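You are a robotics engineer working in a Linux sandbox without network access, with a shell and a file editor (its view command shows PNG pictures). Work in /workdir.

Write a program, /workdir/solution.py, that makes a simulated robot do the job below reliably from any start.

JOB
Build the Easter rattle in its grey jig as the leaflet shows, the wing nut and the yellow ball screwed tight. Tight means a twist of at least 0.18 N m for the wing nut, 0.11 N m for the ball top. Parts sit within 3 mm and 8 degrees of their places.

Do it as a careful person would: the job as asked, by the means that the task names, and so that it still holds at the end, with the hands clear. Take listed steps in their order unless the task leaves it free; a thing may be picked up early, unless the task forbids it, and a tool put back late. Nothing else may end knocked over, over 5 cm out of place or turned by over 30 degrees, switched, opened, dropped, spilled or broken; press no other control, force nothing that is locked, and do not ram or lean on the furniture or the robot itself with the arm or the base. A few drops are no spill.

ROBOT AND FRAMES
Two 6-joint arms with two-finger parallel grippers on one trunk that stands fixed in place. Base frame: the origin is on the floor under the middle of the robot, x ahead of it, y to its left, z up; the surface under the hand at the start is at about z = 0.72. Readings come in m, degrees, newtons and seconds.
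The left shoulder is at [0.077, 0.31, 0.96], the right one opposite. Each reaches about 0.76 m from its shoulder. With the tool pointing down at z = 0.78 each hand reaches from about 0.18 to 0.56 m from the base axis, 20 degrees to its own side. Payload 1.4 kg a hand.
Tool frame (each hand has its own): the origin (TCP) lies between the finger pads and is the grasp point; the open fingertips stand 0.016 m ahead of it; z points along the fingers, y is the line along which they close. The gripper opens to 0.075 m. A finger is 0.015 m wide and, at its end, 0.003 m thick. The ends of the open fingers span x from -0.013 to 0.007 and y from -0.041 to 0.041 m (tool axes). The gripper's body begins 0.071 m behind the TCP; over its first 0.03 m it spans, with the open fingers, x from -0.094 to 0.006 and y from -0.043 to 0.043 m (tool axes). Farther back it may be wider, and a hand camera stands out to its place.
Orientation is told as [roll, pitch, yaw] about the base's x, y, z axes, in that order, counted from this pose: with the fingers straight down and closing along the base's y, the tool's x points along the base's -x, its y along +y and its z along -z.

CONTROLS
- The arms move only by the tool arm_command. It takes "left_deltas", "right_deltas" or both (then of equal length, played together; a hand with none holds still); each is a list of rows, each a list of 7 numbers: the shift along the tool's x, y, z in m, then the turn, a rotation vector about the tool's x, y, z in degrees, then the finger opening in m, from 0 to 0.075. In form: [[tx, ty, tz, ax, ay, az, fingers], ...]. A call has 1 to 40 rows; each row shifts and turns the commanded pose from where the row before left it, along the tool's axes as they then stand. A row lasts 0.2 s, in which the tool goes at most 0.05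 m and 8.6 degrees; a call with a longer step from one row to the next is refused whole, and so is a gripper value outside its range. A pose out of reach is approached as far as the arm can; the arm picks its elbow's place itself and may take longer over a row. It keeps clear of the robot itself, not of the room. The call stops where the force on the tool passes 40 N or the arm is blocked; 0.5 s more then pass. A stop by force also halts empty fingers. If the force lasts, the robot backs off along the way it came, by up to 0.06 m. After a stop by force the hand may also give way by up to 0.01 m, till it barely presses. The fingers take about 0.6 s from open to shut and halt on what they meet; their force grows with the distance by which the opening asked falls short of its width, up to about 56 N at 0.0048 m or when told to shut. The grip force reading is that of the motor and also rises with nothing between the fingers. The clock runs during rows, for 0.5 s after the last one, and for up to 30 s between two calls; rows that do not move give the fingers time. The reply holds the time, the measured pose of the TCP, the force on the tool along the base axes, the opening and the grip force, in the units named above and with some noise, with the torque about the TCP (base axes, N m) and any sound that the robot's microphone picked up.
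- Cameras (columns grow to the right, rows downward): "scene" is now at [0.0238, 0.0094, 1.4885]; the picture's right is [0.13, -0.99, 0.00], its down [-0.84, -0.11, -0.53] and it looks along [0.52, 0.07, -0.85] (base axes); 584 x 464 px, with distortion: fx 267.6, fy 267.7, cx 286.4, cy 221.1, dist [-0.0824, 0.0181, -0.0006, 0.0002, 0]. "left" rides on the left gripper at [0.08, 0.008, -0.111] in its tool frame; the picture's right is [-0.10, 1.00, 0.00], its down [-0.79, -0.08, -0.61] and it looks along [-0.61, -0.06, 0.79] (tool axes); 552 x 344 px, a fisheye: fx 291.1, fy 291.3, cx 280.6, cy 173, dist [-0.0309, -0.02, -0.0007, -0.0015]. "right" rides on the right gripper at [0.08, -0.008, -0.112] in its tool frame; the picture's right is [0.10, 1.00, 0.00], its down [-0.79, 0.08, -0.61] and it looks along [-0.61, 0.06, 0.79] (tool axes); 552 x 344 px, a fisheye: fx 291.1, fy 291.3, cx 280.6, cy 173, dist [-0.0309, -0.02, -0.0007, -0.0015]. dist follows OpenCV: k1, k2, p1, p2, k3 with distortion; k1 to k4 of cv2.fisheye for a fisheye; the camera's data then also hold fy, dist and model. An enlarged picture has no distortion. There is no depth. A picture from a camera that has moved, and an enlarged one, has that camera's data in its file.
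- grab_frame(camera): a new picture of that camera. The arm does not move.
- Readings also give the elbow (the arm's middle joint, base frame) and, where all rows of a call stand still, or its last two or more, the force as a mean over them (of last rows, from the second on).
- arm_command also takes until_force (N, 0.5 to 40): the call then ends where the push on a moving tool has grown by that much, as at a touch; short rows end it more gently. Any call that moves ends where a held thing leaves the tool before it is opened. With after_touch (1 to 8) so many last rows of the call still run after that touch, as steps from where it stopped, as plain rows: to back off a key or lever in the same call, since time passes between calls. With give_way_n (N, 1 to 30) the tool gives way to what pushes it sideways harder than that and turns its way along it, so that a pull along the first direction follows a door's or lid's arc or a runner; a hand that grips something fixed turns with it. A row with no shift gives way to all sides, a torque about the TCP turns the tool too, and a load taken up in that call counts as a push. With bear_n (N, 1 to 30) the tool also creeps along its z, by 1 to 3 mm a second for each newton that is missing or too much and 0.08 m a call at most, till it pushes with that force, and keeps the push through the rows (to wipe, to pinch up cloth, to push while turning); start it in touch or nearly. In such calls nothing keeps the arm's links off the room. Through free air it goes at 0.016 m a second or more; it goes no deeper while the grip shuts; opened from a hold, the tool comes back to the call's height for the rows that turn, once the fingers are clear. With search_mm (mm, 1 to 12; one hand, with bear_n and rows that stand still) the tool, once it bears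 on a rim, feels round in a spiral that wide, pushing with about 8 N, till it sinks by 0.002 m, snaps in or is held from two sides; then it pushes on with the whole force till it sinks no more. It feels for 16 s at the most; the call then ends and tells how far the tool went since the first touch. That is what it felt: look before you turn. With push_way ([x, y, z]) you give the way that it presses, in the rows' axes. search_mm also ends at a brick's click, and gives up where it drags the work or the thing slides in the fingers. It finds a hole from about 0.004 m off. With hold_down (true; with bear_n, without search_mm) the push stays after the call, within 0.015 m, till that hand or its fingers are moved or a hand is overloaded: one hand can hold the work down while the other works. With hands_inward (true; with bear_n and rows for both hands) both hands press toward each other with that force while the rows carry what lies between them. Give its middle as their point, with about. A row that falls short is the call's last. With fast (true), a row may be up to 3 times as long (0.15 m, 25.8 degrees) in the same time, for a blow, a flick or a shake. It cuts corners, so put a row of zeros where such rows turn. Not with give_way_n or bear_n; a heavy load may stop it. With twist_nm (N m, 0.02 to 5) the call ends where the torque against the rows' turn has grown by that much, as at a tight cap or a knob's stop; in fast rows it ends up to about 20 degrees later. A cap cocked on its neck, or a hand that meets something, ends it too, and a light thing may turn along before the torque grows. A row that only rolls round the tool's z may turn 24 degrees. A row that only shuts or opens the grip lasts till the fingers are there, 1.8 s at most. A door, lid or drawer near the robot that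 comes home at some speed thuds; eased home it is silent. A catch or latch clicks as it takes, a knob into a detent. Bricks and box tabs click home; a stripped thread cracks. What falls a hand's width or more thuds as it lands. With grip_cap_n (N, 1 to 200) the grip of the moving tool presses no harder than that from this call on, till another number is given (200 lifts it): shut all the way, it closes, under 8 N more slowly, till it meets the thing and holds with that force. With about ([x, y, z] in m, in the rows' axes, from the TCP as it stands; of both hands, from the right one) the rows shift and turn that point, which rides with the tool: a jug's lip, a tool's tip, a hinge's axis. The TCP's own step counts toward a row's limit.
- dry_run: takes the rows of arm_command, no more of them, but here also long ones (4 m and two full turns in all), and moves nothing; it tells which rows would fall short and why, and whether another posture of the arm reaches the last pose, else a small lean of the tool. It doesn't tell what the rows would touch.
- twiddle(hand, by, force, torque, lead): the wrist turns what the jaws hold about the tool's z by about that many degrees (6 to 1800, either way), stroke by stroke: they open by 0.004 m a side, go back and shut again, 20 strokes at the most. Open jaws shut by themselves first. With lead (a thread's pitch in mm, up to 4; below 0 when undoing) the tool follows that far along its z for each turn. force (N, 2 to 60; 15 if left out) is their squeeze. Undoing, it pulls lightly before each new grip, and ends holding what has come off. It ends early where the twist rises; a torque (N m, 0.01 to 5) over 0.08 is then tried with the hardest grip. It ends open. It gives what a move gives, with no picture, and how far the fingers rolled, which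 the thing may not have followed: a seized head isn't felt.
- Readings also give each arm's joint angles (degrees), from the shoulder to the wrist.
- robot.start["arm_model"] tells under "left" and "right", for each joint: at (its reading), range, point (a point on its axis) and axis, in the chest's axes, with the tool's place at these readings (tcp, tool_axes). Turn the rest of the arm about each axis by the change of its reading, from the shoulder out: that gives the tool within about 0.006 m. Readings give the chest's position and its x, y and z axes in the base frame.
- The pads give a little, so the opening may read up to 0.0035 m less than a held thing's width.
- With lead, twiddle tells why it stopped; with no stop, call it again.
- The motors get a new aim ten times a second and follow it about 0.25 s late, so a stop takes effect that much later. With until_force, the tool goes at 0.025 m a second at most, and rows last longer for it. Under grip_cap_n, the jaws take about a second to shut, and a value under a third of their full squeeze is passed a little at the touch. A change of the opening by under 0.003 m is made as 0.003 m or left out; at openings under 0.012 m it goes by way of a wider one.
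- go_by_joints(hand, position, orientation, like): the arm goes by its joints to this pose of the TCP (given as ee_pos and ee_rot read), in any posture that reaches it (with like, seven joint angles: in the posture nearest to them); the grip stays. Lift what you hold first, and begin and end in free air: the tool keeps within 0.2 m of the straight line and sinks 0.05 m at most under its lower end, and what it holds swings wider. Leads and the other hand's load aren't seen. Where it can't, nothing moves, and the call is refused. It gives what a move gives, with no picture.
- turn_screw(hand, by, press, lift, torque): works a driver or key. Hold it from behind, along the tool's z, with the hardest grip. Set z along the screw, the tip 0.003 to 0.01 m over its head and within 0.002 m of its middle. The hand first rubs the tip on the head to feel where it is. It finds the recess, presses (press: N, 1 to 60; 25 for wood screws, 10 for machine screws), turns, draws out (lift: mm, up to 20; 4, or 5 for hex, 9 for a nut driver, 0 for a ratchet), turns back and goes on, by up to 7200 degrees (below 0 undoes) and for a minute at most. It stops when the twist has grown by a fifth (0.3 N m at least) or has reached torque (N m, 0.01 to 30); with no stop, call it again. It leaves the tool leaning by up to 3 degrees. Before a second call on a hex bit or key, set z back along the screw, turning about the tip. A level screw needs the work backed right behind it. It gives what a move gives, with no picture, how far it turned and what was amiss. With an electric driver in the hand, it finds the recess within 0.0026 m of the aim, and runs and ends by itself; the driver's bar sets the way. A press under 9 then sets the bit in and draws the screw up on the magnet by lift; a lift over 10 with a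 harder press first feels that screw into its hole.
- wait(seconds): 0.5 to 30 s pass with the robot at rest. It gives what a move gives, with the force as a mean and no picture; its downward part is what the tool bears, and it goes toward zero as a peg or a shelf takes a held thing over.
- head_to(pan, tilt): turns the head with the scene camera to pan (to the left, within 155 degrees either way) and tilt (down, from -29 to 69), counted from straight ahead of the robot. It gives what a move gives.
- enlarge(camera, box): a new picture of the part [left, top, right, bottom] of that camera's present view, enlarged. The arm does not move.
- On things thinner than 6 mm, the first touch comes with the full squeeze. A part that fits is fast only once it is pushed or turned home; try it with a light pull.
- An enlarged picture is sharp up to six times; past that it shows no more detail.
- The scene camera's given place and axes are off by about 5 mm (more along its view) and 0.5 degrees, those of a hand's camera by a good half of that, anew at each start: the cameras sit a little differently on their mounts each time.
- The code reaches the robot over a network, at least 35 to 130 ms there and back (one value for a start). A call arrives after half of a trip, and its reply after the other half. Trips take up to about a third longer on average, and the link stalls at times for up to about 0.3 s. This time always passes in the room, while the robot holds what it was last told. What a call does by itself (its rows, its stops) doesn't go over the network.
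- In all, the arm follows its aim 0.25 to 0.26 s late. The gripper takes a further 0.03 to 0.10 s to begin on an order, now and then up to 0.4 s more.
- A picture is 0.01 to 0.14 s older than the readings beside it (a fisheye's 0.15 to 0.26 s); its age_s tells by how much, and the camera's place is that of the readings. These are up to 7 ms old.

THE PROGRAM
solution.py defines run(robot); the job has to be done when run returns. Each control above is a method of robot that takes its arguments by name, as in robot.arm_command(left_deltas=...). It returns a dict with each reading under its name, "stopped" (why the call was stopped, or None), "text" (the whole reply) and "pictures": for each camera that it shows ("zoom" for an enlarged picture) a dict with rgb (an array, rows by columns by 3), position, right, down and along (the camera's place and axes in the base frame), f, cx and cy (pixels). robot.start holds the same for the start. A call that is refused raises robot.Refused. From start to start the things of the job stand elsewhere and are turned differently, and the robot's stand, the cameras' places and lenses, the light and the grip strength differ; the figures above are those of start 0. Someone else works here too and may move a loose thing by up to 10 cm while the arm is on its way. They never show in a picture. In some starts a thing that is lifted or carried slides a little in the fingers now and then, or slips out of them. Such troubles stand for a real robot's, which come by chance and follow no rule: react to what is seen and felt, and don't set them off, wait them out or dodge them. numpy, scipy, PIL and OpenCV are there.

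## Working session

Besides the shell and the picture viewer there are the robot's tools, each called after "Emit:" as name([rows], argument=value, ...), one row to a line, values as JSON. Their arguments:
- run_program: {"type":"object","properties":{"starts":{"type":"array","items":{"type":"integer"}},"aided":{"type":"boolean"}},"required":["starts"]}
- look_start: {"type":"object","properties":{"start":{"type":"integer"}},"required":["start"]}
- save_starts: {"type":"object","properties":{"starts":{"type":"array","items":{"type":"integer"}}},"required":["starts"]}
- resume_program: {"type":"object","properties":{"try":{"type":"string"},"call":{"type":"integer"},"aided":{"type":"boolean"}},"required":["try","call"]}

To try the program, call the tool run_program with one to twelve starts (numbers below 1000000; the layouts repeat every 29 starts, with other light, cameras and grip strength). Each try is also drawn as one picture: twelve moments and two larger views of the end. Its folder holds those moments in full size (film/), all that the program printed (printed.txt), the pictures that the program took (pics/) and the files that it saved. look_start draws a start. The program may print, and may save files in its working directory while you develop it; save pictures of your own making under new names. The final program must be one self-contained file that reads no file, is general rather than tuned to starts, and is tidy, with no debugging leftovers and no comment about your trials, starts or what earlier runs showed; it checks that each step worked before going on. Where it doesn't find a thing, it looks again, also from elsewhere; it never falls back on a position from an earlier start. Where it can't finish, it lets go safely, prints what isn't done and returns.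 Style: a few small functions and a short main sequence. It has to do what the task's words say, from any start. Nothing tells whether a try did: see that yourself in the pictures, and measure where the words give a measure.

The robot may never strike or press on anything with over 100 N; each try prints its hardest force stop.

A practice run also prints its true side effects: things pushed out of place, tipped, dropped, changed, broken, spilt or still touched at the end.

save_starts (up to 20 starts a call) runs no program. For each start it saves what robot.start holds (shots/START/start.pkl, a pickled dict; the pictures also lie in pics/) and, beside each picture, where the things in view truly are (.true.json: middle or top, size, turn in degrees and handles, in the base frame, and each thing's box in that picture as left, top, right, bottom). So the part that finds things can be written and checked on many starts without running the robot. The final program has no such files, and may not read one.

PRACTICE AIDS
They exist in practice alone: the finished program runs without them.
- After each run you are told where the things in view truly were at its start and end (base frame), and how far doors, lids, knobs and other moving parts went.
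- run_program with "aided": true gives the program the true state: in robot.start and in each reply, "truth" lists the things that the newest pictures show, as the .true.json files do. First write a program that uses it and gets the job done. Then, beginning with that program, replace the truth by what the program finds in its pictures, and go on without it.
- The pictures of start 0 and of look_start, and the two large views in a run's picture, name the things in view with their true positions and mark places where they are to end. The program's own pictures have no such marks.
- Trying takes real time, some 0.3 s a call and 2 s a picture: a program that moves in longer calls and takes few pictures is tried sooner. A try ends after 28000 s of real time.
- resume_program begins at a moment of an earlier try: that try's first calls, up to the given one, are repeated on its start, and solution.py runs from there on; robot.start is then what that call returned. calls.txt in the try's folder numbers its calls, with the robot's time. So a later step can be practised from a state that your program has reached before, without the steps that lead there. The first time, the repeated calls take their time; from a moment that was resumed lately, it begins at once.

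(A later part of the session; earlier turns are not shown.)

Emit:
run_program(starts=[15,16,17,18,19,20,21,22,23,24,25,26])

```text
start 15: the program ran to its end; ended at 1656 s after 1471 calls; force stops 0; side effects: none; picture: runs/038_start15/film.png
truly, at the start (base frame, m): rattle handle middle [0.383, -0.183, 0.789], turned -81.0 degrees; plain cheek middle [0.604, 0.299, 0.747], turned 70.0 degrees; cog wheel middle [0.4, -0.078, 0.732], turned 176.0 degrees; slotted end block middle [0.54, -0.174, 0.733], turned 43.0 degrees; wooden reed middle [0.407, -0.275, 0.753], turned -81.0 degrees; painted cheek middle [0.492, 0.409, 0.738], turned -109.0 degrees; wing nut middle [0.344, 0.308, 0.727], turned -41.0 degrees; ball top middle [0.475, 0.233, 0.734], turned 95.0 degrees; rattle parts block middle [0.372, -0.245, 0.735], turned -81.0 degrees; cheek rest middle [0.535, 0.395, 0.727], turned -109.0 degrees; cart wheel middle [0.56, -0.47, 0.769], turned -90.0 degrees; rooster body middle [0.437, -0.545, 0.746], turned -90.0 degrees; cart wheel middle [0.56, -0.535, 0.769], turned -90.0 degrees
truly, at the end (base frame, m): rattle handle middle [0.515, 0.12, 0.791], turned -2.0 degrees; plain cheek middle [0.515, 0.042, 0.827], turned -90.0 degrees; cog wheel middle [0.515, 0.12, 0.82], turned 176.0 degrees; slotted end block middle [0.515, -0.028, 0.821], turned -90.0 degrees; wooden reed middle [0.514, 0.039, 0.82], turned 90.0 degrees; painted cheek middle [0.515, 0.042, 0.837], turned -90.0 degrees; wing nut middle [0.515, -0.044, 0.85], turned 67.0 degrees; ball top middle [0.515, 0.12, 0.857], turned 14.0 degrees; rooster body middle [0.437, -0.545, 0.746], turned -90.0 degrees; axle block middle [0.44, -0.69, 0.741], turned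 -90.0 degrees; rattle parts block middle [0.372, -0.245, 0.735], turned -81.0 degrees; cart wheel middle [0.56, -0.47, 0.769], turned -90.0 degrees; cart wheel middle [0.56, -0.535, 0.769], turned -90.0 degrees; linchpin middle [0.56, -0.595, 0.746], turned -90.0 degrees; wheel parts block middle [0.56, -0.585, 0.731], turned -90.0 degrees; linchpin middle [0.56, -0.645, 0.746], turned -90.0 degrees
The nut is tight at 0.25 N m.
The ball is tight at 0.23 N m.
The rattle is built.

start 16: the program ran to its end; ended at 1528 s after 705 calls; force stops 0; side effects: rattle lower on the floor; picture: runs/038_start16/film.png
truly, at the start (base frame, m): rattle handle middle [0.52, -0.184, 0.789], turned -89.0 degrees; plain cheek middle [0.563, 0.234, 0.76], turned 130.0 degrees; cog wheel middle [0.402, 0.093, 0.732], turned -99.0 degrees; slotted end block middle [0.682, -0.21, 0.733], turned -160.0 degrees; wooden reed middle [0.531, -0.279, 0.753], turned -89.0 degrees; painted cheek middle [0.446, 0.259, 0.738], turned -83.0 degrees; wing nut middle [0.373, 0.351, 0.727], turned -28.0 degrees; ball top middle [0.419, -0.096, 0.734], turned -42.0 degrees; rattle parts block middle [0.501, -0.245, 0.735], turned -89.0 degrees; cheek rest middle [0.491, 0.264, 0.727], turned -83.0 degrees
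truly, at the end (base frame, m): rattle handle middle [0.565, 0.12, 0.791], turned -91.0 degrees; plain cheek middle [0.464, -0.309, 0.012], turned -177.0 degrees; cog wheel middle [0.375, 0.077, 0.732], turned -81.0 degrees; slotted end block middle [0.682, -0.21, 0.733], turned -160.0 degrees; wooden reed middle [0.531, -0.279, 0.753], turned -89.0 degrees; painted cheek middle [0.446, 0.259, 0.738], turned -83.0 degrees; wing nut middle [0.373, 0.351, 0.727], turned -28.0 degrees; ball top middle [0.419, -0.096, 0.734], turned -42.0 degrees; rooster body middle [0.487, -0.545, 0.746], turned -90.0 degrees; axle block middle [0.49, -0.69, 0.741], turned -90.0 degrees; cart wheel middle [0.61, -0.47, 0.769], turned -90.0 degrees; cart wheel middle [0.61, -0.535, 0.769], turned -90.0 degrees; rattle parts block middle [0.501, -0.245, 0.735], turned -89.0 degrees
Trouble: the left arm was stopped: stopped in row 6 (left hand): the held thing left the tool; the commanded pose is now the measured one
Trouble: the plain was not found
Trouble: the plain was not found
Trouble: the plain was not found
Trouble: the plain was not found
Trouble: the plain was not found
Trouble: the plain was not found
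Trouble: the plain was not found
Not done: plain, cog, block, reed, painted, nut, ball

start 17: the program ran to its end; ended at 1728 s after 1521 calls; force stops 0; side effects: none; picture: runs/038_start17/film.png
truly, at the start (base frame, m): rattle handle middle [0.547, -0.22, 0.789], turned -86.0 degrees; plain cheek middle [0.49, 0.261, 0.761], turned -93.0 degrees; cog wheel middle [0.632, 0.146, 0.732], turned -141.0 degrees; slotted end block middle [0.379, 0.045, 0.733], turned -151.0 degrees; wooden reed middle [0.563, -0.315, 0.753], turned -86.0 degrees; painted cheek middle [0.411, 0.338, 0.738], turned -99.0 degrees; wing nut middle [0.353, 0.121, 0.727], turned -32.0 degrees; ball top middle [0.638, -0.085, 0.734], turned -120.0 degrees; cheek rest middle [0.455, 0.331, 0.727], turned -99.0 degrees; rattle parts block middle [0.531, -0.282, 0.735], turned -86.0 degrees
truly, at the end (base frame, m): rattle handle middle [0.515, 0.12, 0.791], turned -2.0 degrees; plain cheek middle [0.515, 0.042, 0.827], turned -90.0 degrees; cog wheel middle [0.515, 0.12, 0.82], turned 177.0 degrees; slotted end block middle [0.515, -0.028, 0.821], turned -90.0 degrees; wooden reed middle [0.515, 0.039, 0.82], turned 90.0 degrees; painted cheek middle [0.515, 0.042, 0.837], turned -90.0 degrees; wing nut middle [0.515, -0.044, 0.85], turned 97.0 degrees; ball top middle [0.515, 0.12, 0.857], turned -99.0 degrees; rooster body middle [0.437, -0.545, 0.746], turned -90.0 degrees; axle block middle [0.44, -0.69, 0.741], turned -90.0 degrees; cheek rest middle [0.457, 0.328, 0.727], turned -100.0 degrees; cart wheel middle [0.56, -0.535, 0.769], turned -90.0 degrees; cart wheel middle [0.56, -0.47, 0.769], turned -90.0 degrees; wheel parts block middle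 [0.56, -0.585, 0.731], turned -90.0 degrees; linchpin middle [0.56, -0.645, 0.746], turned -90.0 degrees; drawbar grip middle [0.56, -0.695, 0.755], turned -90.0 degrees
Trouble: the handle does not show in the hand
The nut is tight at 0.26 N m.
The ball is tight at 0.23 N m.
The rattle is built.

start 18: the program ran to its end; ended at 1565 s after 1445 calls; force stops 0; side effects: none; picture: runs/038_start18/film.png
truly, at the start (base frame, m): rattle handle middle [0.47, -0.22, 0.789], turned -90.0 degrees; plain cheek middle [0.565, 0.394, 0.752], turned 99.0 degrees; cog wheel middle [0.583, 0.243, 0.732], turned 85.0 degrees; slotted end block middle [0.445, -0.055, 0.733], turned 94.0 degrees; wooden reed middle [0.48, -0.315, 0.753], turned -90.0 degrees; painted cheek middle [0.42, 0.315, 0.738], turned -90.0 degrees; wing nut middle [0.333, 0.227, 0.727], turned -14.0 degrees; ball top middle [0.339, -0.115, 0.734], turned 165.0 degrees; rattle parts block middle [0.45, -0.28, 0.735], turned -90.0 degrees; cheek rest middle [0.465, 0.315, 0.727], turned -90.0 degrees
truly, at the end (base frame, m): rattle handle middle [0.515, 0.07, 0.791], turned -92.0 degrees; plain cheek middle [0.515, -0.008, 0.827], turned -90.0 degrees; cog wheel middle [0.515, 0.07, 0.82], turned 87.0 degrees; slotted end block middle [0.515, -0.079, 0.821], turned -90.0 degrees; wooden reed middle [0.515, -0.012, 0.82], turned 90.0 degrees; painted cheek middle [0.515, -0.008, 0.837], turned -90.0 degrees; wing nut middle [0.515, -0.094, 0.85], turned -94.0 degrees; ball top middle [0.515, 0.07, 0.857], turned -124.0 degrees; rooster body middle [0.437, -0.595, 0.746], turned -90.0 degrees; rattle parts block middle [0.449, -0.28, 0.735], turned -90.0 degrees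; cart wheel middle [0.56, -0.52, 0.769], turned -90.0 degrees; axle block middle [0.44, -0.74, 0.741], turned -90.0 degrees; cart wheel middle [0.56, -0.585, 0.769], turned -90.0 degrees; cheek rest middle [0.465, 0.315, 0.727], turned -90.0 degrees; linchpin middle [0.56, -0.645, 0.746], turned -90.0 degrees; wheel parts block middle [0.56, -0.635, 0.731], turned -90.0 degrees
The nut is tight at 0.26 N m.
The ball is tight at 0.26 N m.
The rattle is built.

start 19: the program ran to its end; ended at 1587 s after 1419 calls; force stops 0; side effects: none; picture: runs/038_start19/film.png
truly, at the start (base frame, m): rattle handle middle [0.418, -0.256, 0.789], turned -84.0 degrees; plain cheek middle [0.552, 0.286, 0.759], turned 96.0 degrees; cog wheel middle [0.317, -0.145, 0.732], turned -164.0 degrees; slotted end block middle [0.422, 0.169, 0.733], turned 117.0 degrees; wooden reed middle [0.438, -0.349, 0.753], turned -84.0 degrees; painted cheek middle [0.455, 0.363, 0.738], turned -89.0 degrees; wing nut middle [0.463, -0.142, 0.727], turned -120.0 degrees; ball top middle [0.324, 0.261, 0.734], turned -68.0 degrees; rattle parts block middle [0.404, -0.318, 0.735], turned -84.0 degrees; cheek rest middle [0.5, 0.364, 0.727], turned -89.0 degrees; rooster body middle [0.437, -0.595, 0.746], turned -90.0 degrees; cart wheel middle [0.56, -0.52, 0.769], turned -90.0 degrees
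truly, at the end (base frame, m): rattle handle middle [0.515, 0.07, 0.791], turned -92.0 degrees; plain cheek middle [0.515, -0.009, 0.827], turned -90.0 degrees; cog wheel middle [0.515, 0.07, 0.82], turned -93.0 degrees; slotted end block middle [0.516, -0.079, 0.821], turned -90.0 degrees; wooden reed middle [0.516, -0.012, 0.82], turned 90.0 degrees; painted cheek middle [0.515, -0.008, 0.837], turned -90.0 degrees; wing nut middle [0.515, -0.095, 0.85], turned 78.0 degrees; ball top middle [0.515, 0.07, 0.857], turned -9.0 degrees; rooster body middle [0.437, -0.595, 0.746], turned -90.0 degrees; rattle parts block middle [0.403, -0.318, 0.735], turned -84.0 degrees; cart wheel middle [0.56, -0.52, 0.769], turned -90.0 degrees; axle block middle [0.44, -0.74, 0.741], turned -90.0 degrees; cart wheel middle [0.56, -0.585, 0.769], turned -90.0 degrees; cheek rest middle [0.499, 0.364, 0.727], turned -89.0 degrees; linchpin middle [0.56, -0.645, 0.746], turned -90.0 degrees; wheel parts block middle [0.56, -0.635, 0.731], turned -90.0 degrees
The nut is tight at 0.29 N m.
The ball is tight at 0.22 N m.
The rattle is built.

start 20: the program ran to its end; ended at 1526 s after 1459 calls; force stops 0; side effects: none; picture: runs/038_start20/film.png
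truly, at the start (base frame, m): rattle handle middle [0.463, 0.029, 0.789], turned -99.0 degrees; plain cheek middle [0.532, 0.569, 0.747], turned -41.0 degrees; cog wheel middle [0.443, 0.157, 0.732], turned 107.0 degrees; slotted end block middle [0.677, 0.284, 0.733], turned 15.0 degrees; wooden reed middle [0.458, -0.066, 0.753], turned -99.0 degrees; painted cheek middle [0.417, 0.461, 0.738], turned -76.0 degrees; wing nut middle [0.468, 0.29, 0.727], turned -81.0 degrees; ball top middle [0.607, -0.141, 0.734], turned 161.0 degrees; rattle parts block middle [0.434, -0.027, 0.735], turned -99.0 degrees; cheek rest middle [0.46, 0.472, 0.727], turned -76.0 degrees
truly, at the end (base frame, m): rattle handle middle [0.565, 0.27, 0.791], turned -92.0 degrees; plain cheek middle [0.565, 0.192, 0.827], turned -90.0 degrees; cog wheel middle [0.565, 0.27, 0.82], turned 177.0 degrees; slotted end block middle [0.565, 0.122, 0.821], turned -90.0 degrees; wooden reed middle [0.566, 0.189, 0.82], turned -91.0 degrees; painted cheek middle [0.565, 0.192, 0.837], turned -90.0 degrees; wing nut middle [0.565, 0.106, 0.85], turned 9.0 degrees; ball top middle [0.565, 0.27, 0.857], turned 158.0 degrees; rooster body middle [0.487, -0.395, 0.746], turned -90.0 degrees; axle block middle [0.49, -0.54, 0.741], turned -90.0 degrees; cheek rest middle [0.459, 0.47, 0.727], turned -76.0 degrees; linchpin middle [0.61, -0.495, 0.746], turned -90.0 degrees; linchpin middle [0.61, -0.445, 0.746], turned -90.0 degrees; cart wheel middle [0.61, -0.385, 0.769], turned -90.0 degrees; drawbar grip middle [0.61, -0.545, 0.755], turned -90.0 degrees; wheel parts block middle [0.61, -0.435, 0.731], turned -90.0 degrees
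The nut is tight at 0.26 N m.
The ball is tight at 0.28 N m.
The rattle is built.

start 21: the program ran to its end; ended at 1473 s after 1366 calls; force stops 0; side effects: none; picture: runs/038_start21/film.png
truly, at the start (base frame, m): rattle handle middle [0.484, -0.199, 0.789], turned -88.0 degrees; plain cheek middle [0.507, 0.389, 0.754], turned 29.0 degrees; cog wheel middle [0.404, 0.086, 0.732], turned 170.0 degrees; slotted end block middle [0.35, 0.226, 0.733], turned 94.0 degrees; wooden reed middle [0.498, -0.294, 0.753], turned -88.0 degrees; painted cheek middle [0.374, 0.415, 0.738], turned -115.0 degrees; wing nut middle [0.476, 0.25, 0.727], turned -122.0 degrees; ball top middle [0.55, -0.11, 0.734], turned -9.0 degrees; cheek rest middle [0.415, 0.396, 0.727], turned -115.0 degrees; rooster body middle [0.437, -0.545, 0.746], turned -90.0 degrees; axle block middle [0.44, -0.69, 0.741], turned -90.0 degrees; cart wheel middle [0.56, -0.47, 0.769], turned -90.0 degrees; cart wheel middle [0.56, -0.535, 0.769], turned -90.0 degrees; rattle parts block middle [0.467, -0.26, 0.735], turned -88.0 degrees; linchpin middle [0.56, -0.595, 0.746], turned -90.0 degrees; wheel parts block middle [0.56, -0.585, 0.731], turned -90.0 degrees
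truly, at the end (base frame, m): rattle handle middle [0.515, 0.12, 0.791], turned -92.0 degrees; plain cheek middle [0.515, 0.042, 0.827], turned -90.0 degrees; cog wheel middle [0.515, 0.12, 0.82], turned 177.0 degrees; slotted end block middle [0.515, -0.029, 0.821], turned -90.0 degrees; wooden reed middle [0.515, 0.038, 0.82], turned 90.0 degrees; painted cheek middle [0.515, 0.042, 0.837], turned -90.0 degrees; wing nut middle [0.515, -0.044, 0.85], turned 117.0 degrees; ball top middle [0.515, 0.12, 0.857], turned -54.0 degrees; rooster body middle [0.437, -0.545, 0.746], turned -90.0 degrees; cheek rest middle [0.416, 0.394, 0.727], turned -116.0 degrees; axle block middle [0.44, -0.69, 0.741], turned -90.0 degrees; cart wheel middle [0.56, -0.535, 0.769], turned -90.0 degrees; cart wheel middle [0.56, -0.47, 0.769], turned -90.0 degrees; linchpin middle [0.56, -0.595, 0.746], turned -90.0 degrees; rattle parts block middle [0.466, -0.26, 0.735], turned -88.0 degrees; wheel parts block middle [0.56, -0.585, 0.731], turned -90.0 degrees
The nut is tight at 0.26 N m.
The ball is tight at 0.21 N m.
The rattle is built.

start 22: the program ran to its end; ended at 1882 s after 1572 calls; force stops 0; side effects: none; picture: runs/038_start22/film.png
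truly, at the start (base frame, m): rattle handle middle [0.449, -0.179, 0.789], turned -87.0 degrees; plain cheek middle [0.623, 0.132, 0.755], turned -80.0 degrees; cog wheel middle [0.448, 0.35, 0.732], turned -153.0 degrees; slotted end block middle [0.58, -0.377, 0.733], turned 105.0 degrees; wooden reed middle [0.465, -0.273, 0.753], turned -87.0 degrees; painted cheek middle [0.554, 0.305, 0.738], turned -107.0 degrees; wing nut middle [0.508, -0.065, 0.727], turned -152.0 degrees; ball top middle [0.558, -0.177, 0.734], turned -33.0 degrees; rooster body middle [0.487, -0.595, 0.746], turned -90.0 degrees; rattle parts block middle [0.433, -0.24, 0.735], turned -87.0 degrees; cheek rest middle [0.597, 0.292, 0.727], turned -107.0 degrees; cart wheel middle [0.61, -0.52, 0.769], turned -90.0 degrees; cart wheel middle [0.61, -0.585, 0.769], turned -90.0 degrees; axle block middle [0.49, -0.74, 0.741], turned -90.0 degrees
truly, at the end (base frame, m): rattle handle middle [0.565, 0.07, 0.791], turned -2.0 degrees; plain cheek middle [0.565, -0.008, 0.827], turned -90.0 degrees; cog wheel middle [0.565, 0.07, 0.82], turned 177.0 degrees; slotted end block middle [0.566, -0.079, 0.821], turned -90.0 degrees; wooden reed middle [0.565, -0.01, 0.82], turned -90.0 degrees; painted cheek middle [0.565, -0.008, 0.837], turned -90.0 degrees; wing nut middle [0.566, -0.094, 0.85], turned -99.0 degrees; ball top middle [0.565, 0.07, 0.857], turned -19.0 degrees; rooster body middle [0.487, -0.595, 0.746], turned -90.0 degrees; rattle parts block middle [0.432, -0.239, 0.735], turned -86.0 degrees; axle block middle [0.49, -0.74, 0.741], turned -90.0 degrees; cart wheel middle [0.61, -0.52, 0.769], turned -90.0 degrees
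The nut is tight at 0.26 N m.
The ball is tight at 0.22 N m.
The rattle is built.

start 23: the program ran to its end; ended at 1590 s after 1497 calls; force stops 0; side effects: none; picture: runs/038_start23/film.png
truly, at the start (base frame, m): rattle handle middle [0.426, -0.163, 0.789], turned -74.0 degrees; plain cheek middle [0.505, 0.372, 0.747], turned -85.0 degrees; cog wheel middle [0.421, 0.013, 0.732], turned -142.0 degrees; slotted end block middle [0.585, -0.139, 0.733], turned 49.0 degrees; wooden reed middle [0.462, -0.252, 0.753], turned -74.0 degrees; painted cheek middle [0.353, 0.371, 0.738], turned -74.0 degrees; wing nut middle [0.613, 0.065, 0.727], turned 41.0 degrees; ball top middle [0.445, 0.227, 0.734], turned -92.0 degrees; rattle parts block middle [0.424, -0.227, 0.735], turned -74.0 degrees; cheek rest middle [0.397, 0.383, 0.727], turned -74.0 degrees; cart wheel middle [0.56, -0.47, 0.769], turned -90.0 degrees; rooster body middle [0.437, -0.545, 0.746], turned -90.0 degrees; cart wheel middle [0.56, -0.535, 0.769], turned -90.0 degrees
truly, at the end (base frame, m): rattle handle middle [0.515, 0.12, 0.791], turned -92.0 degrees; plain cheek middle [0.515, 0.042, 0.827], turned -90.0 degrees; cog wheel middle [0.515, 0.12, 0.82], turned 177.0 degrees; slotted end block middle [0.515, -0.028, 0.821], turned -90.0 degrees; painted cheek middle [0.515, 0.042, 0.837], turned -90.0 degrees; wing nut middle [0.515, -0.044, 0.85], turned 175.0 degrees; ball top middle [0.515, 0.12, 0.857], turned -175.0 degrees; rooster body middle [0.437, -0.545, 0.746], turned -90.0 degrees; cheek rest middle [0.396, 0.383, 0.727], turned -75.0 degrees; axle block middle [0.44, -0.69, 0.741], turned -90.0 degrees; cart wheel middle [0.56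, -0.47, 0.769], turned -90.0 degrees; cart wheel middle [0.56, -0.535, 0.769], turned -90.0 degrees; rattle parts block middle [0.424, -0.226, 0.735], turned -73.0 degrees; linchpin middle [0.56, -0.595, 0.746], turned -90.0 degrees; wheel parts block middle [0.56, -0.585, 0.731], turned -90.0 degrees; linchpin middle [0.56, -0.645, 0.746], turned -90.0 degrees
The nut is tight at 0.29 N m.
The ball is tight at 0.27 N m.
The rattle is built.

start 24: the program ran to its end; ended at 1599 s after 1479 calls; force stops 0; side effects: none; picture: runs/038_start24/film.png
truly, at the start (base frame, m): rattle handle middle [0.552, -0.168, 0.789], turned -76.0 degrees; plain cheek middle [0.504, 0.548, 0.758], turned 97.0 degrees; cog wheel middle [0.559, 0.258, 0.732], turned 61.0 degrees; slotted end block middle [0.413, 0.092, 0.733], turned -23.0 degrees; wooden reed middle [0.584, -0.257, 0.753], turned -76.0 degrees; painted cheek middle [0.417, 0.457, 0.738], turned -84.0 degrees; wing nut middle [0.327, 0.116, 0.727], turned 40.0 degrees; ball top middle [0.423, 0.005, 0.734], turned 48.0 degrees; cheek rest middle [0.461, 0.461, 0.727], turned -84.0 degrees; rattle parts block middle [0.547, -0.231, 0.735], turned -76.0 degrees
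truly, at the end (base frame, m): rattle handle middle [0.515, 0.17, 0.791], turned -92.0 degrees; plain cheek middle [0.515, 0.092, 0.827], turned -90.0 degrees; cog wheel middle [0.515, 0.17, 0.82], turned 88.0 degrees; slotted end block middle [0.515, 0.021, 0.821], turned -91.0 degrees; wooden reed middle [0.515, 0.089, 0.82], turned 90.0 degrees; painted cheek middle [0.515, 0.092, 0.837], turned -90.0 degrees; wing nut middle [0.515, 0.006, 0.85], turned 68.0 degrees; ball top middle [0.515, 0.17, 0.857], turned 44.0 degrees; rooster body middle [0.437, -0.495, 0.746], turned -90.0 degrees; axle block middle [0.44, -0.64, 0.741], turned -90.0 degrees; cheek rest middle [0.462, 0.461, 0.727], turned -84.0 degrees; cart wheel middle [0.56, -0.485, 0.769], turned -90.0 degrees; cart wheel middle [0.56, -0.42, 0.769], turned -90.0 degrees; linchpin middle [0.56, -0.545, 0.746], turned -90.0 degrees; linchpin middle [0.56, -0.595, 0.746], turned -90.0 degrees; wheel parts block middle [0.56, -0.535, 0.731], turned -90.0 degrees
The nut is tight at 0.27 N m.
The ball is tight at 0.26 N m.
The rattle is built.

start 25: the program ran to its end; ended at 1528 s after 1351 calls; force stops 0; side effects: none; picture: runs/038_start25/film.png
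truly, at the start (base frame, m): rattle handle middle [0.471, -0.002, 0.789], turned -78.0 degrees; plain cheek middle [0.548, 0.393, 0.753], turned -147.0 degrees; cog wheel middle [0.398, 0.308, 0.732], turned -104.0 degrees; slotted end block middle [0.658, -0.05, 0.733], turned 100.0 degrees; wooden reed middle [0.5, -0.093, 0.753], turned -78.0 degrees; painted cheek middle [0.438, 0.506, 0.738], turned -104.0 degrees; wing nut middle [0.495, 0.261, 0.727], turned 180.0 degrees; ball top middle [0.596, -0.036, 0.734], turned -129.0 degrees; rooster body middle [0.487, -0.445, 0.746], turned -90.0 degrees; axle block middle [0.49, -0.59, 0.741], turned -90.0 degrees; cart wheel middle [0.61, -0.435, 0.769], turned -90.0 degrees; cart wheel middle [0.61, -0.37, 0.769], turned -90.0 degrees; linchpin middle [0.61, -0.495, 0.746], turned -90.0 degrees; wheel parts block middle [0.61, -0.485, 0.731], turned -90.0 degrees; linchpin middle [0.61, -0.545, 0.746], turned -90.0 degrees; drawbar grip middle [0.61, -0.595, 0.755], turned -90.0 degrees
truly, at the end (base frame, m): rattle handle middle [0.565, 0.22, 0.791], turned -2.0 degrees; plain cheek middle [0.565, 0.142, 0.827], turned -90.0 degrees; cog wheel middle [0.565, 0.22, 0.82], turned -3.0 degrees; slotted end block middle [0.566, 0.071, 0.821], turned -90.0 degrees; wooden reed middle [0.565, 0.139, 0.82], turned -90.0 degrees; painted cheek middle [0.565, 0.142, 0.837], turned -90.0 degrees; wing nut middle [0.566, 0.056, 0.85], turned -10.0 degrees; ball top middle [0.565, 0.22, 0.857], turned 167.0 degrees; rooster body middle [0.487, -0.445, 0.746], turned -90.0 degrees; axle block middle [0.49, -0.59, 0.741], turned -90.0 degrees; cheek rest middle [0.482, 0.495, 0.727], turned -104.0 degrees; cart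 wheel middle [0.61, -0.435, 0.769], turned -90.0 degrees; linchpin middle [0.61, -0.495, 0.746], turned -90.0 degrees; linchpin middle [0.61, -0.545, 0.746], turned -90.0 degrees; drawbar grip middle [0.61, -0.595, 0.755], turned -90.0 degrees
The nut is tight at 0.27 N m.
The ball is tight at 0.28 N m.
The rattle is built.

start 26: the program ran to its end; ended at 1621 s after 1451 calls; force stops 0; side effects: none; picture: runs/038_start26/film.png
truly, at the start (base frame, m): rattle handle middle [0.557, -0.108, 0.789], turned -92.0 degrees; plain cheek middle [0.33, 0.395, 0.747], turned -87.0 degrees; cog wheel middle [0.344, 0.141, 0.732], turned -177.0 degrees; slotted end block middle [0.414, 0.186, 0.733], turned 88.0 degrees; wooden reed middle [0.564, -0.204, 0.753], turned -92.0 degrees; painted cheek middle [0.504, 0.479, 0.738], turned -115.0 degrees; wing nut middle [0.41, 0.348, 0.727], turned -165.0 degrees; ball top middle [0.632, 0.16, 0.734], turned -29.0 degrees; rattle parts block middle [0.535, -0.168, 0.735], turned -92.0 degrees; cart wheel middle [0.56, -0.37, 0.769], turned -90.0 degrees; rooster body middle [0.437, -0.445, 0.746], turned -90.0 degrees
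truly, at the end (base frame, m): rattle handle middle [0.515, 0.22, 0.791], turned -92.0 degrees; plain cheek middle [0.515, 0.142, 0.827], turned -90.0 degrees; cog wheel middle [0.515, 0.22, 0.82], turned 87.0 degrees; slotted end block middle [0.515, 0.072, 0.821], turned -90.0 degrees; wooden reed middle [0.515, 0.139, 0.82], turned 90.0 degrees; painted cheek middle [0.515, 0.142, 0.837], turned -90.0 degrees; wing nut middle [0.516, 0.056, 0.85], turned -6.0 degrees; ball top middle [0.515, 0.22, 0.857], turned -54.0 degrees; rooster body middle [0.437, -0.445, 0.746], turned -90.0 degrees; axle block middle [0.44, -0.59, 0.741], turned -90.0 degrees; cart wheel middle [0.56, -0.435, 0.769], turned -90.0 degrees; linchpin middle [0.56, -0.495, 0.746], turned -90.0 degrees; linchpin middle [0.56, -0.545, 0.746], turned -90.0 degrees; cart wheel middle [0.56, -0.37, 0.769], turned -90.0 degrees; drawbar grip middle [0.56, -0.595, 0.755], turned -90.0 degrees; wheel parts block middle [0.56, -0.485, 0.731], turned -90.0 degrees
The nut is tight at 0.26 N m.
The ball is tight at 0.22 N m.
The rattle is built.
```

```bash
cd /workdir; du -sh /workdir; ls runs | tail -14; ls runs/038_start16 runs/038_start16/film; ls runs/038_start16/pics | wc -l; cmp solution.py dev/solution_v037.py && echo same; grep -n -i -E "left the tool|thud" runs/038_start16/calls.txt | cut -c1-250 | head
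```

```text
2.2G	/workdir
037_start124
037_start129
038_start15
038_start16
038_start17
038_start18
038_start19
038_start20
038_start21
038_start22
038_start23
038_start24
038_start25
038_start26
runs/038_start16:
calls.txt
film
film.png
pics
printed.txt
solution.py

runs/038_start16/film:
00_0s.png
01_66s.png
02_104s.png
03_157s.png
04_222s.png
05_324s.png
06_512s.png
07_714s.png
08_942s.png
09_1116s.png
10_1316s.png
11_1528s.png
528
same
```

View /workdir/runs/038_start16/film.png

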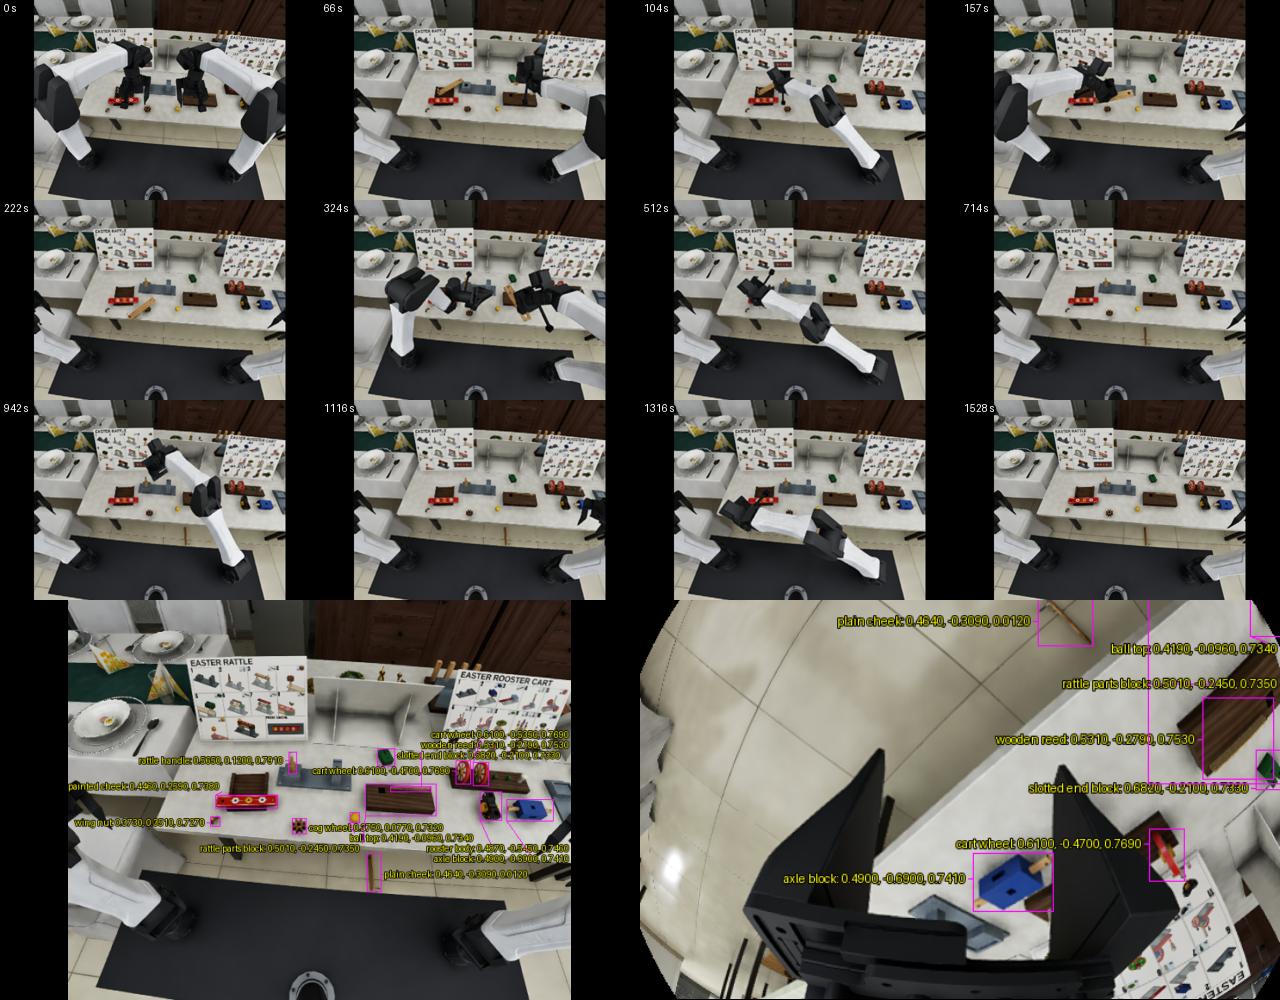

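```bash
cd /workdir; mkdir -p /tmp/keep; cp -r runs/038_start16 /tmp/keep/; for s in 15 18 19 20 21 22 24 25 26; do rm -rf runs/038_start$s/pics; done; sed -n 95,260p runs/038_start16/calls.txt | cut -c1-150
```

```text
95 111.1 s enlarge
96 111.6 s enlarge
97 112.6 s arm_command
98 112.7 s enlarge
99 113.1 s enlarge
100 114.1 s arm_command
101 115.1 s arm_command
102 116.7 s arm_command
103 116.8 s enlarge
104 117.3 s enlarge
105 121.1 s arm_command
106 129.5 s arm_command
107 130.5 s arm_command
108 131.5 s arm_command
109 137.7 s arm_command
110 139.5 s arm_command
111 139.5 s enlarge
112 141.7 s arm_command
113 141.8 s enlarge
114 143.9 s arm_command
115 144.0 s enlarge
116 145.9 s arm_command
117 146.9 s arm_command
118 148.4 s arm_command
119 150.6 s arm_command
120 150.6 s enlarge
121 153.2 s arm_command
122 156.6 s arm_command
123 157.5 s arm_command
124 158.5 s arm_command
125 163.7 s arm_command
126 164.7 s arm_command
127 164.8 s enlarge
128 167.6 s arm_command
129 167.7 s enlarge
130 169.1 s arm_command
131 169.1 s enlarge
132 171.2 s arm_command
133 172.2 s arm_command
134 173.3 s arm_command
135 174.3 s arm_command
136 177.1 s arm_command
137 178.1 s arm_command
138 185.9 s arm_command
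139 186.9 s arm_command
140 188.1 s arm_command
141 193.1 s arm_command
142 196.1 s arm_command
143 196.1 s enlarge
144 199.7 s arm_command
145 199.7 s enlarge
146 200.0 s enlarge
147 203.1 s arm_command
148 204.0 s arm_command
149 205.0 s arm_command
150 206.0 s arm_command
151 207.0 s arm_command
152 208.2 s arm_command
153 209.2 s arm_command
154 210.9 s arm_command
155 213.2 s arm_command
156 221.8 s arm_command
157 222.6 s arm_command
158 223.6 s arm_command
159 224.6 s arm_command
160 229.6 s arm_command
161 231.4 s arm_command
162 231.4 s enlarge
163 233.4 s arm_command
164 233.4 s enlarge
165 235.2 s arm_command
166 235.3 s enlarge
167 236.9 s arm_command
168 237.8 s arm_command
169 238.8 s arm_command
170 239.8 s arm_command
171 240.8 s arm_command
172 242.3 s arm_command
173 244.2 s arm_command
174 244.3 s enlarge
175 246.2 s arm_command
176 247.2 s arm_command
177 252.0 s arm_command
178 253.0 s arm_command
179 253.1 s enlarge
180 253.2 s enlarge
181 253.3 s enlarge
182 253.3 s enlarge
183 253.4 s enlarge
184 253.5 s enlarge
185 253.6 s enlarge
186 253.6 s enlarge
187 273.4 s arm_command
188 277.9 s arm_command
189 279.5 s arm_command
190 279.6 s enlarge
191 281.6 s arm_command
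192 281.7 s enlarge
193 283.6 s arm_command
194 283.6 s enlarge
195 285.3 s arm_command
196 286.3 s arm_command
197 287.2 s arm_command
198 289.4 s arm_command
199 291.6 s arm_command
200 299.6 s arm_command
201 300.8 s arm_command
202 301.8 s arm_command
203 307.6 s arm_command
204 308.6 s arm_command
205 308.6 s enlarge
206 311.4 s arm_command
207 311.5 s enlarge
208 313.5 s arm_command
209 313.6 s enlarge
210 316.0 s arm_command
211 316.9 s arm_command
212 317.9 s arm_command
213 318.9 s arm_command
214 319.9 s arm_command
215 320.9 s arm_command
216 324.0 s arm_command
217 325.3 s arm_command
218 333.9 s arm_command
219 337.6 s arm_command
220 338.6 s arm_command
221 339.8 s arm_command
222 343.1 s arm_command
223 343.9 s arm_command
224 344.7 s arm_command
225 344.8 s enlarge
226 345.8 s arm_command
227 345.9 s enlarge
228 346.2 s enlarge
229 347.4 s arm_command
230 348.2 s arm_command
231 348.9 s arm_command
232 349.7 s arm_command
233 350.5 s arm_command
234 351.5 s arm_command
235 352.5 s arm_command
236 353.3 s arm_command
237 355.4 s arm_command
238 361.0 s arm_command
239 362.0 s arm_command
240 363.0 s arm_command
241 369.0 s arm_command
242 370.0 s arm_command
243 370.1 s enlarge
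244 371.7 s arm_command
245 371.8 s enlarge
246 373.5 s arm_command
247 376.3 s arm_command
248 377.6 s arm_command
249 377.7 s enlarge
250 379.4 s arm_command
251 386.6 s arm_command
252 387.6 s arm_command
253 387.7 s enlarge
254 387.7 s enlarge
255 387.8 s enlarge
256 387.9 s enlarge
257 388.0 s enlarge
258 388.0 s enlarge
259 388.1 s enlarge
260 388.2 s enlarge
```

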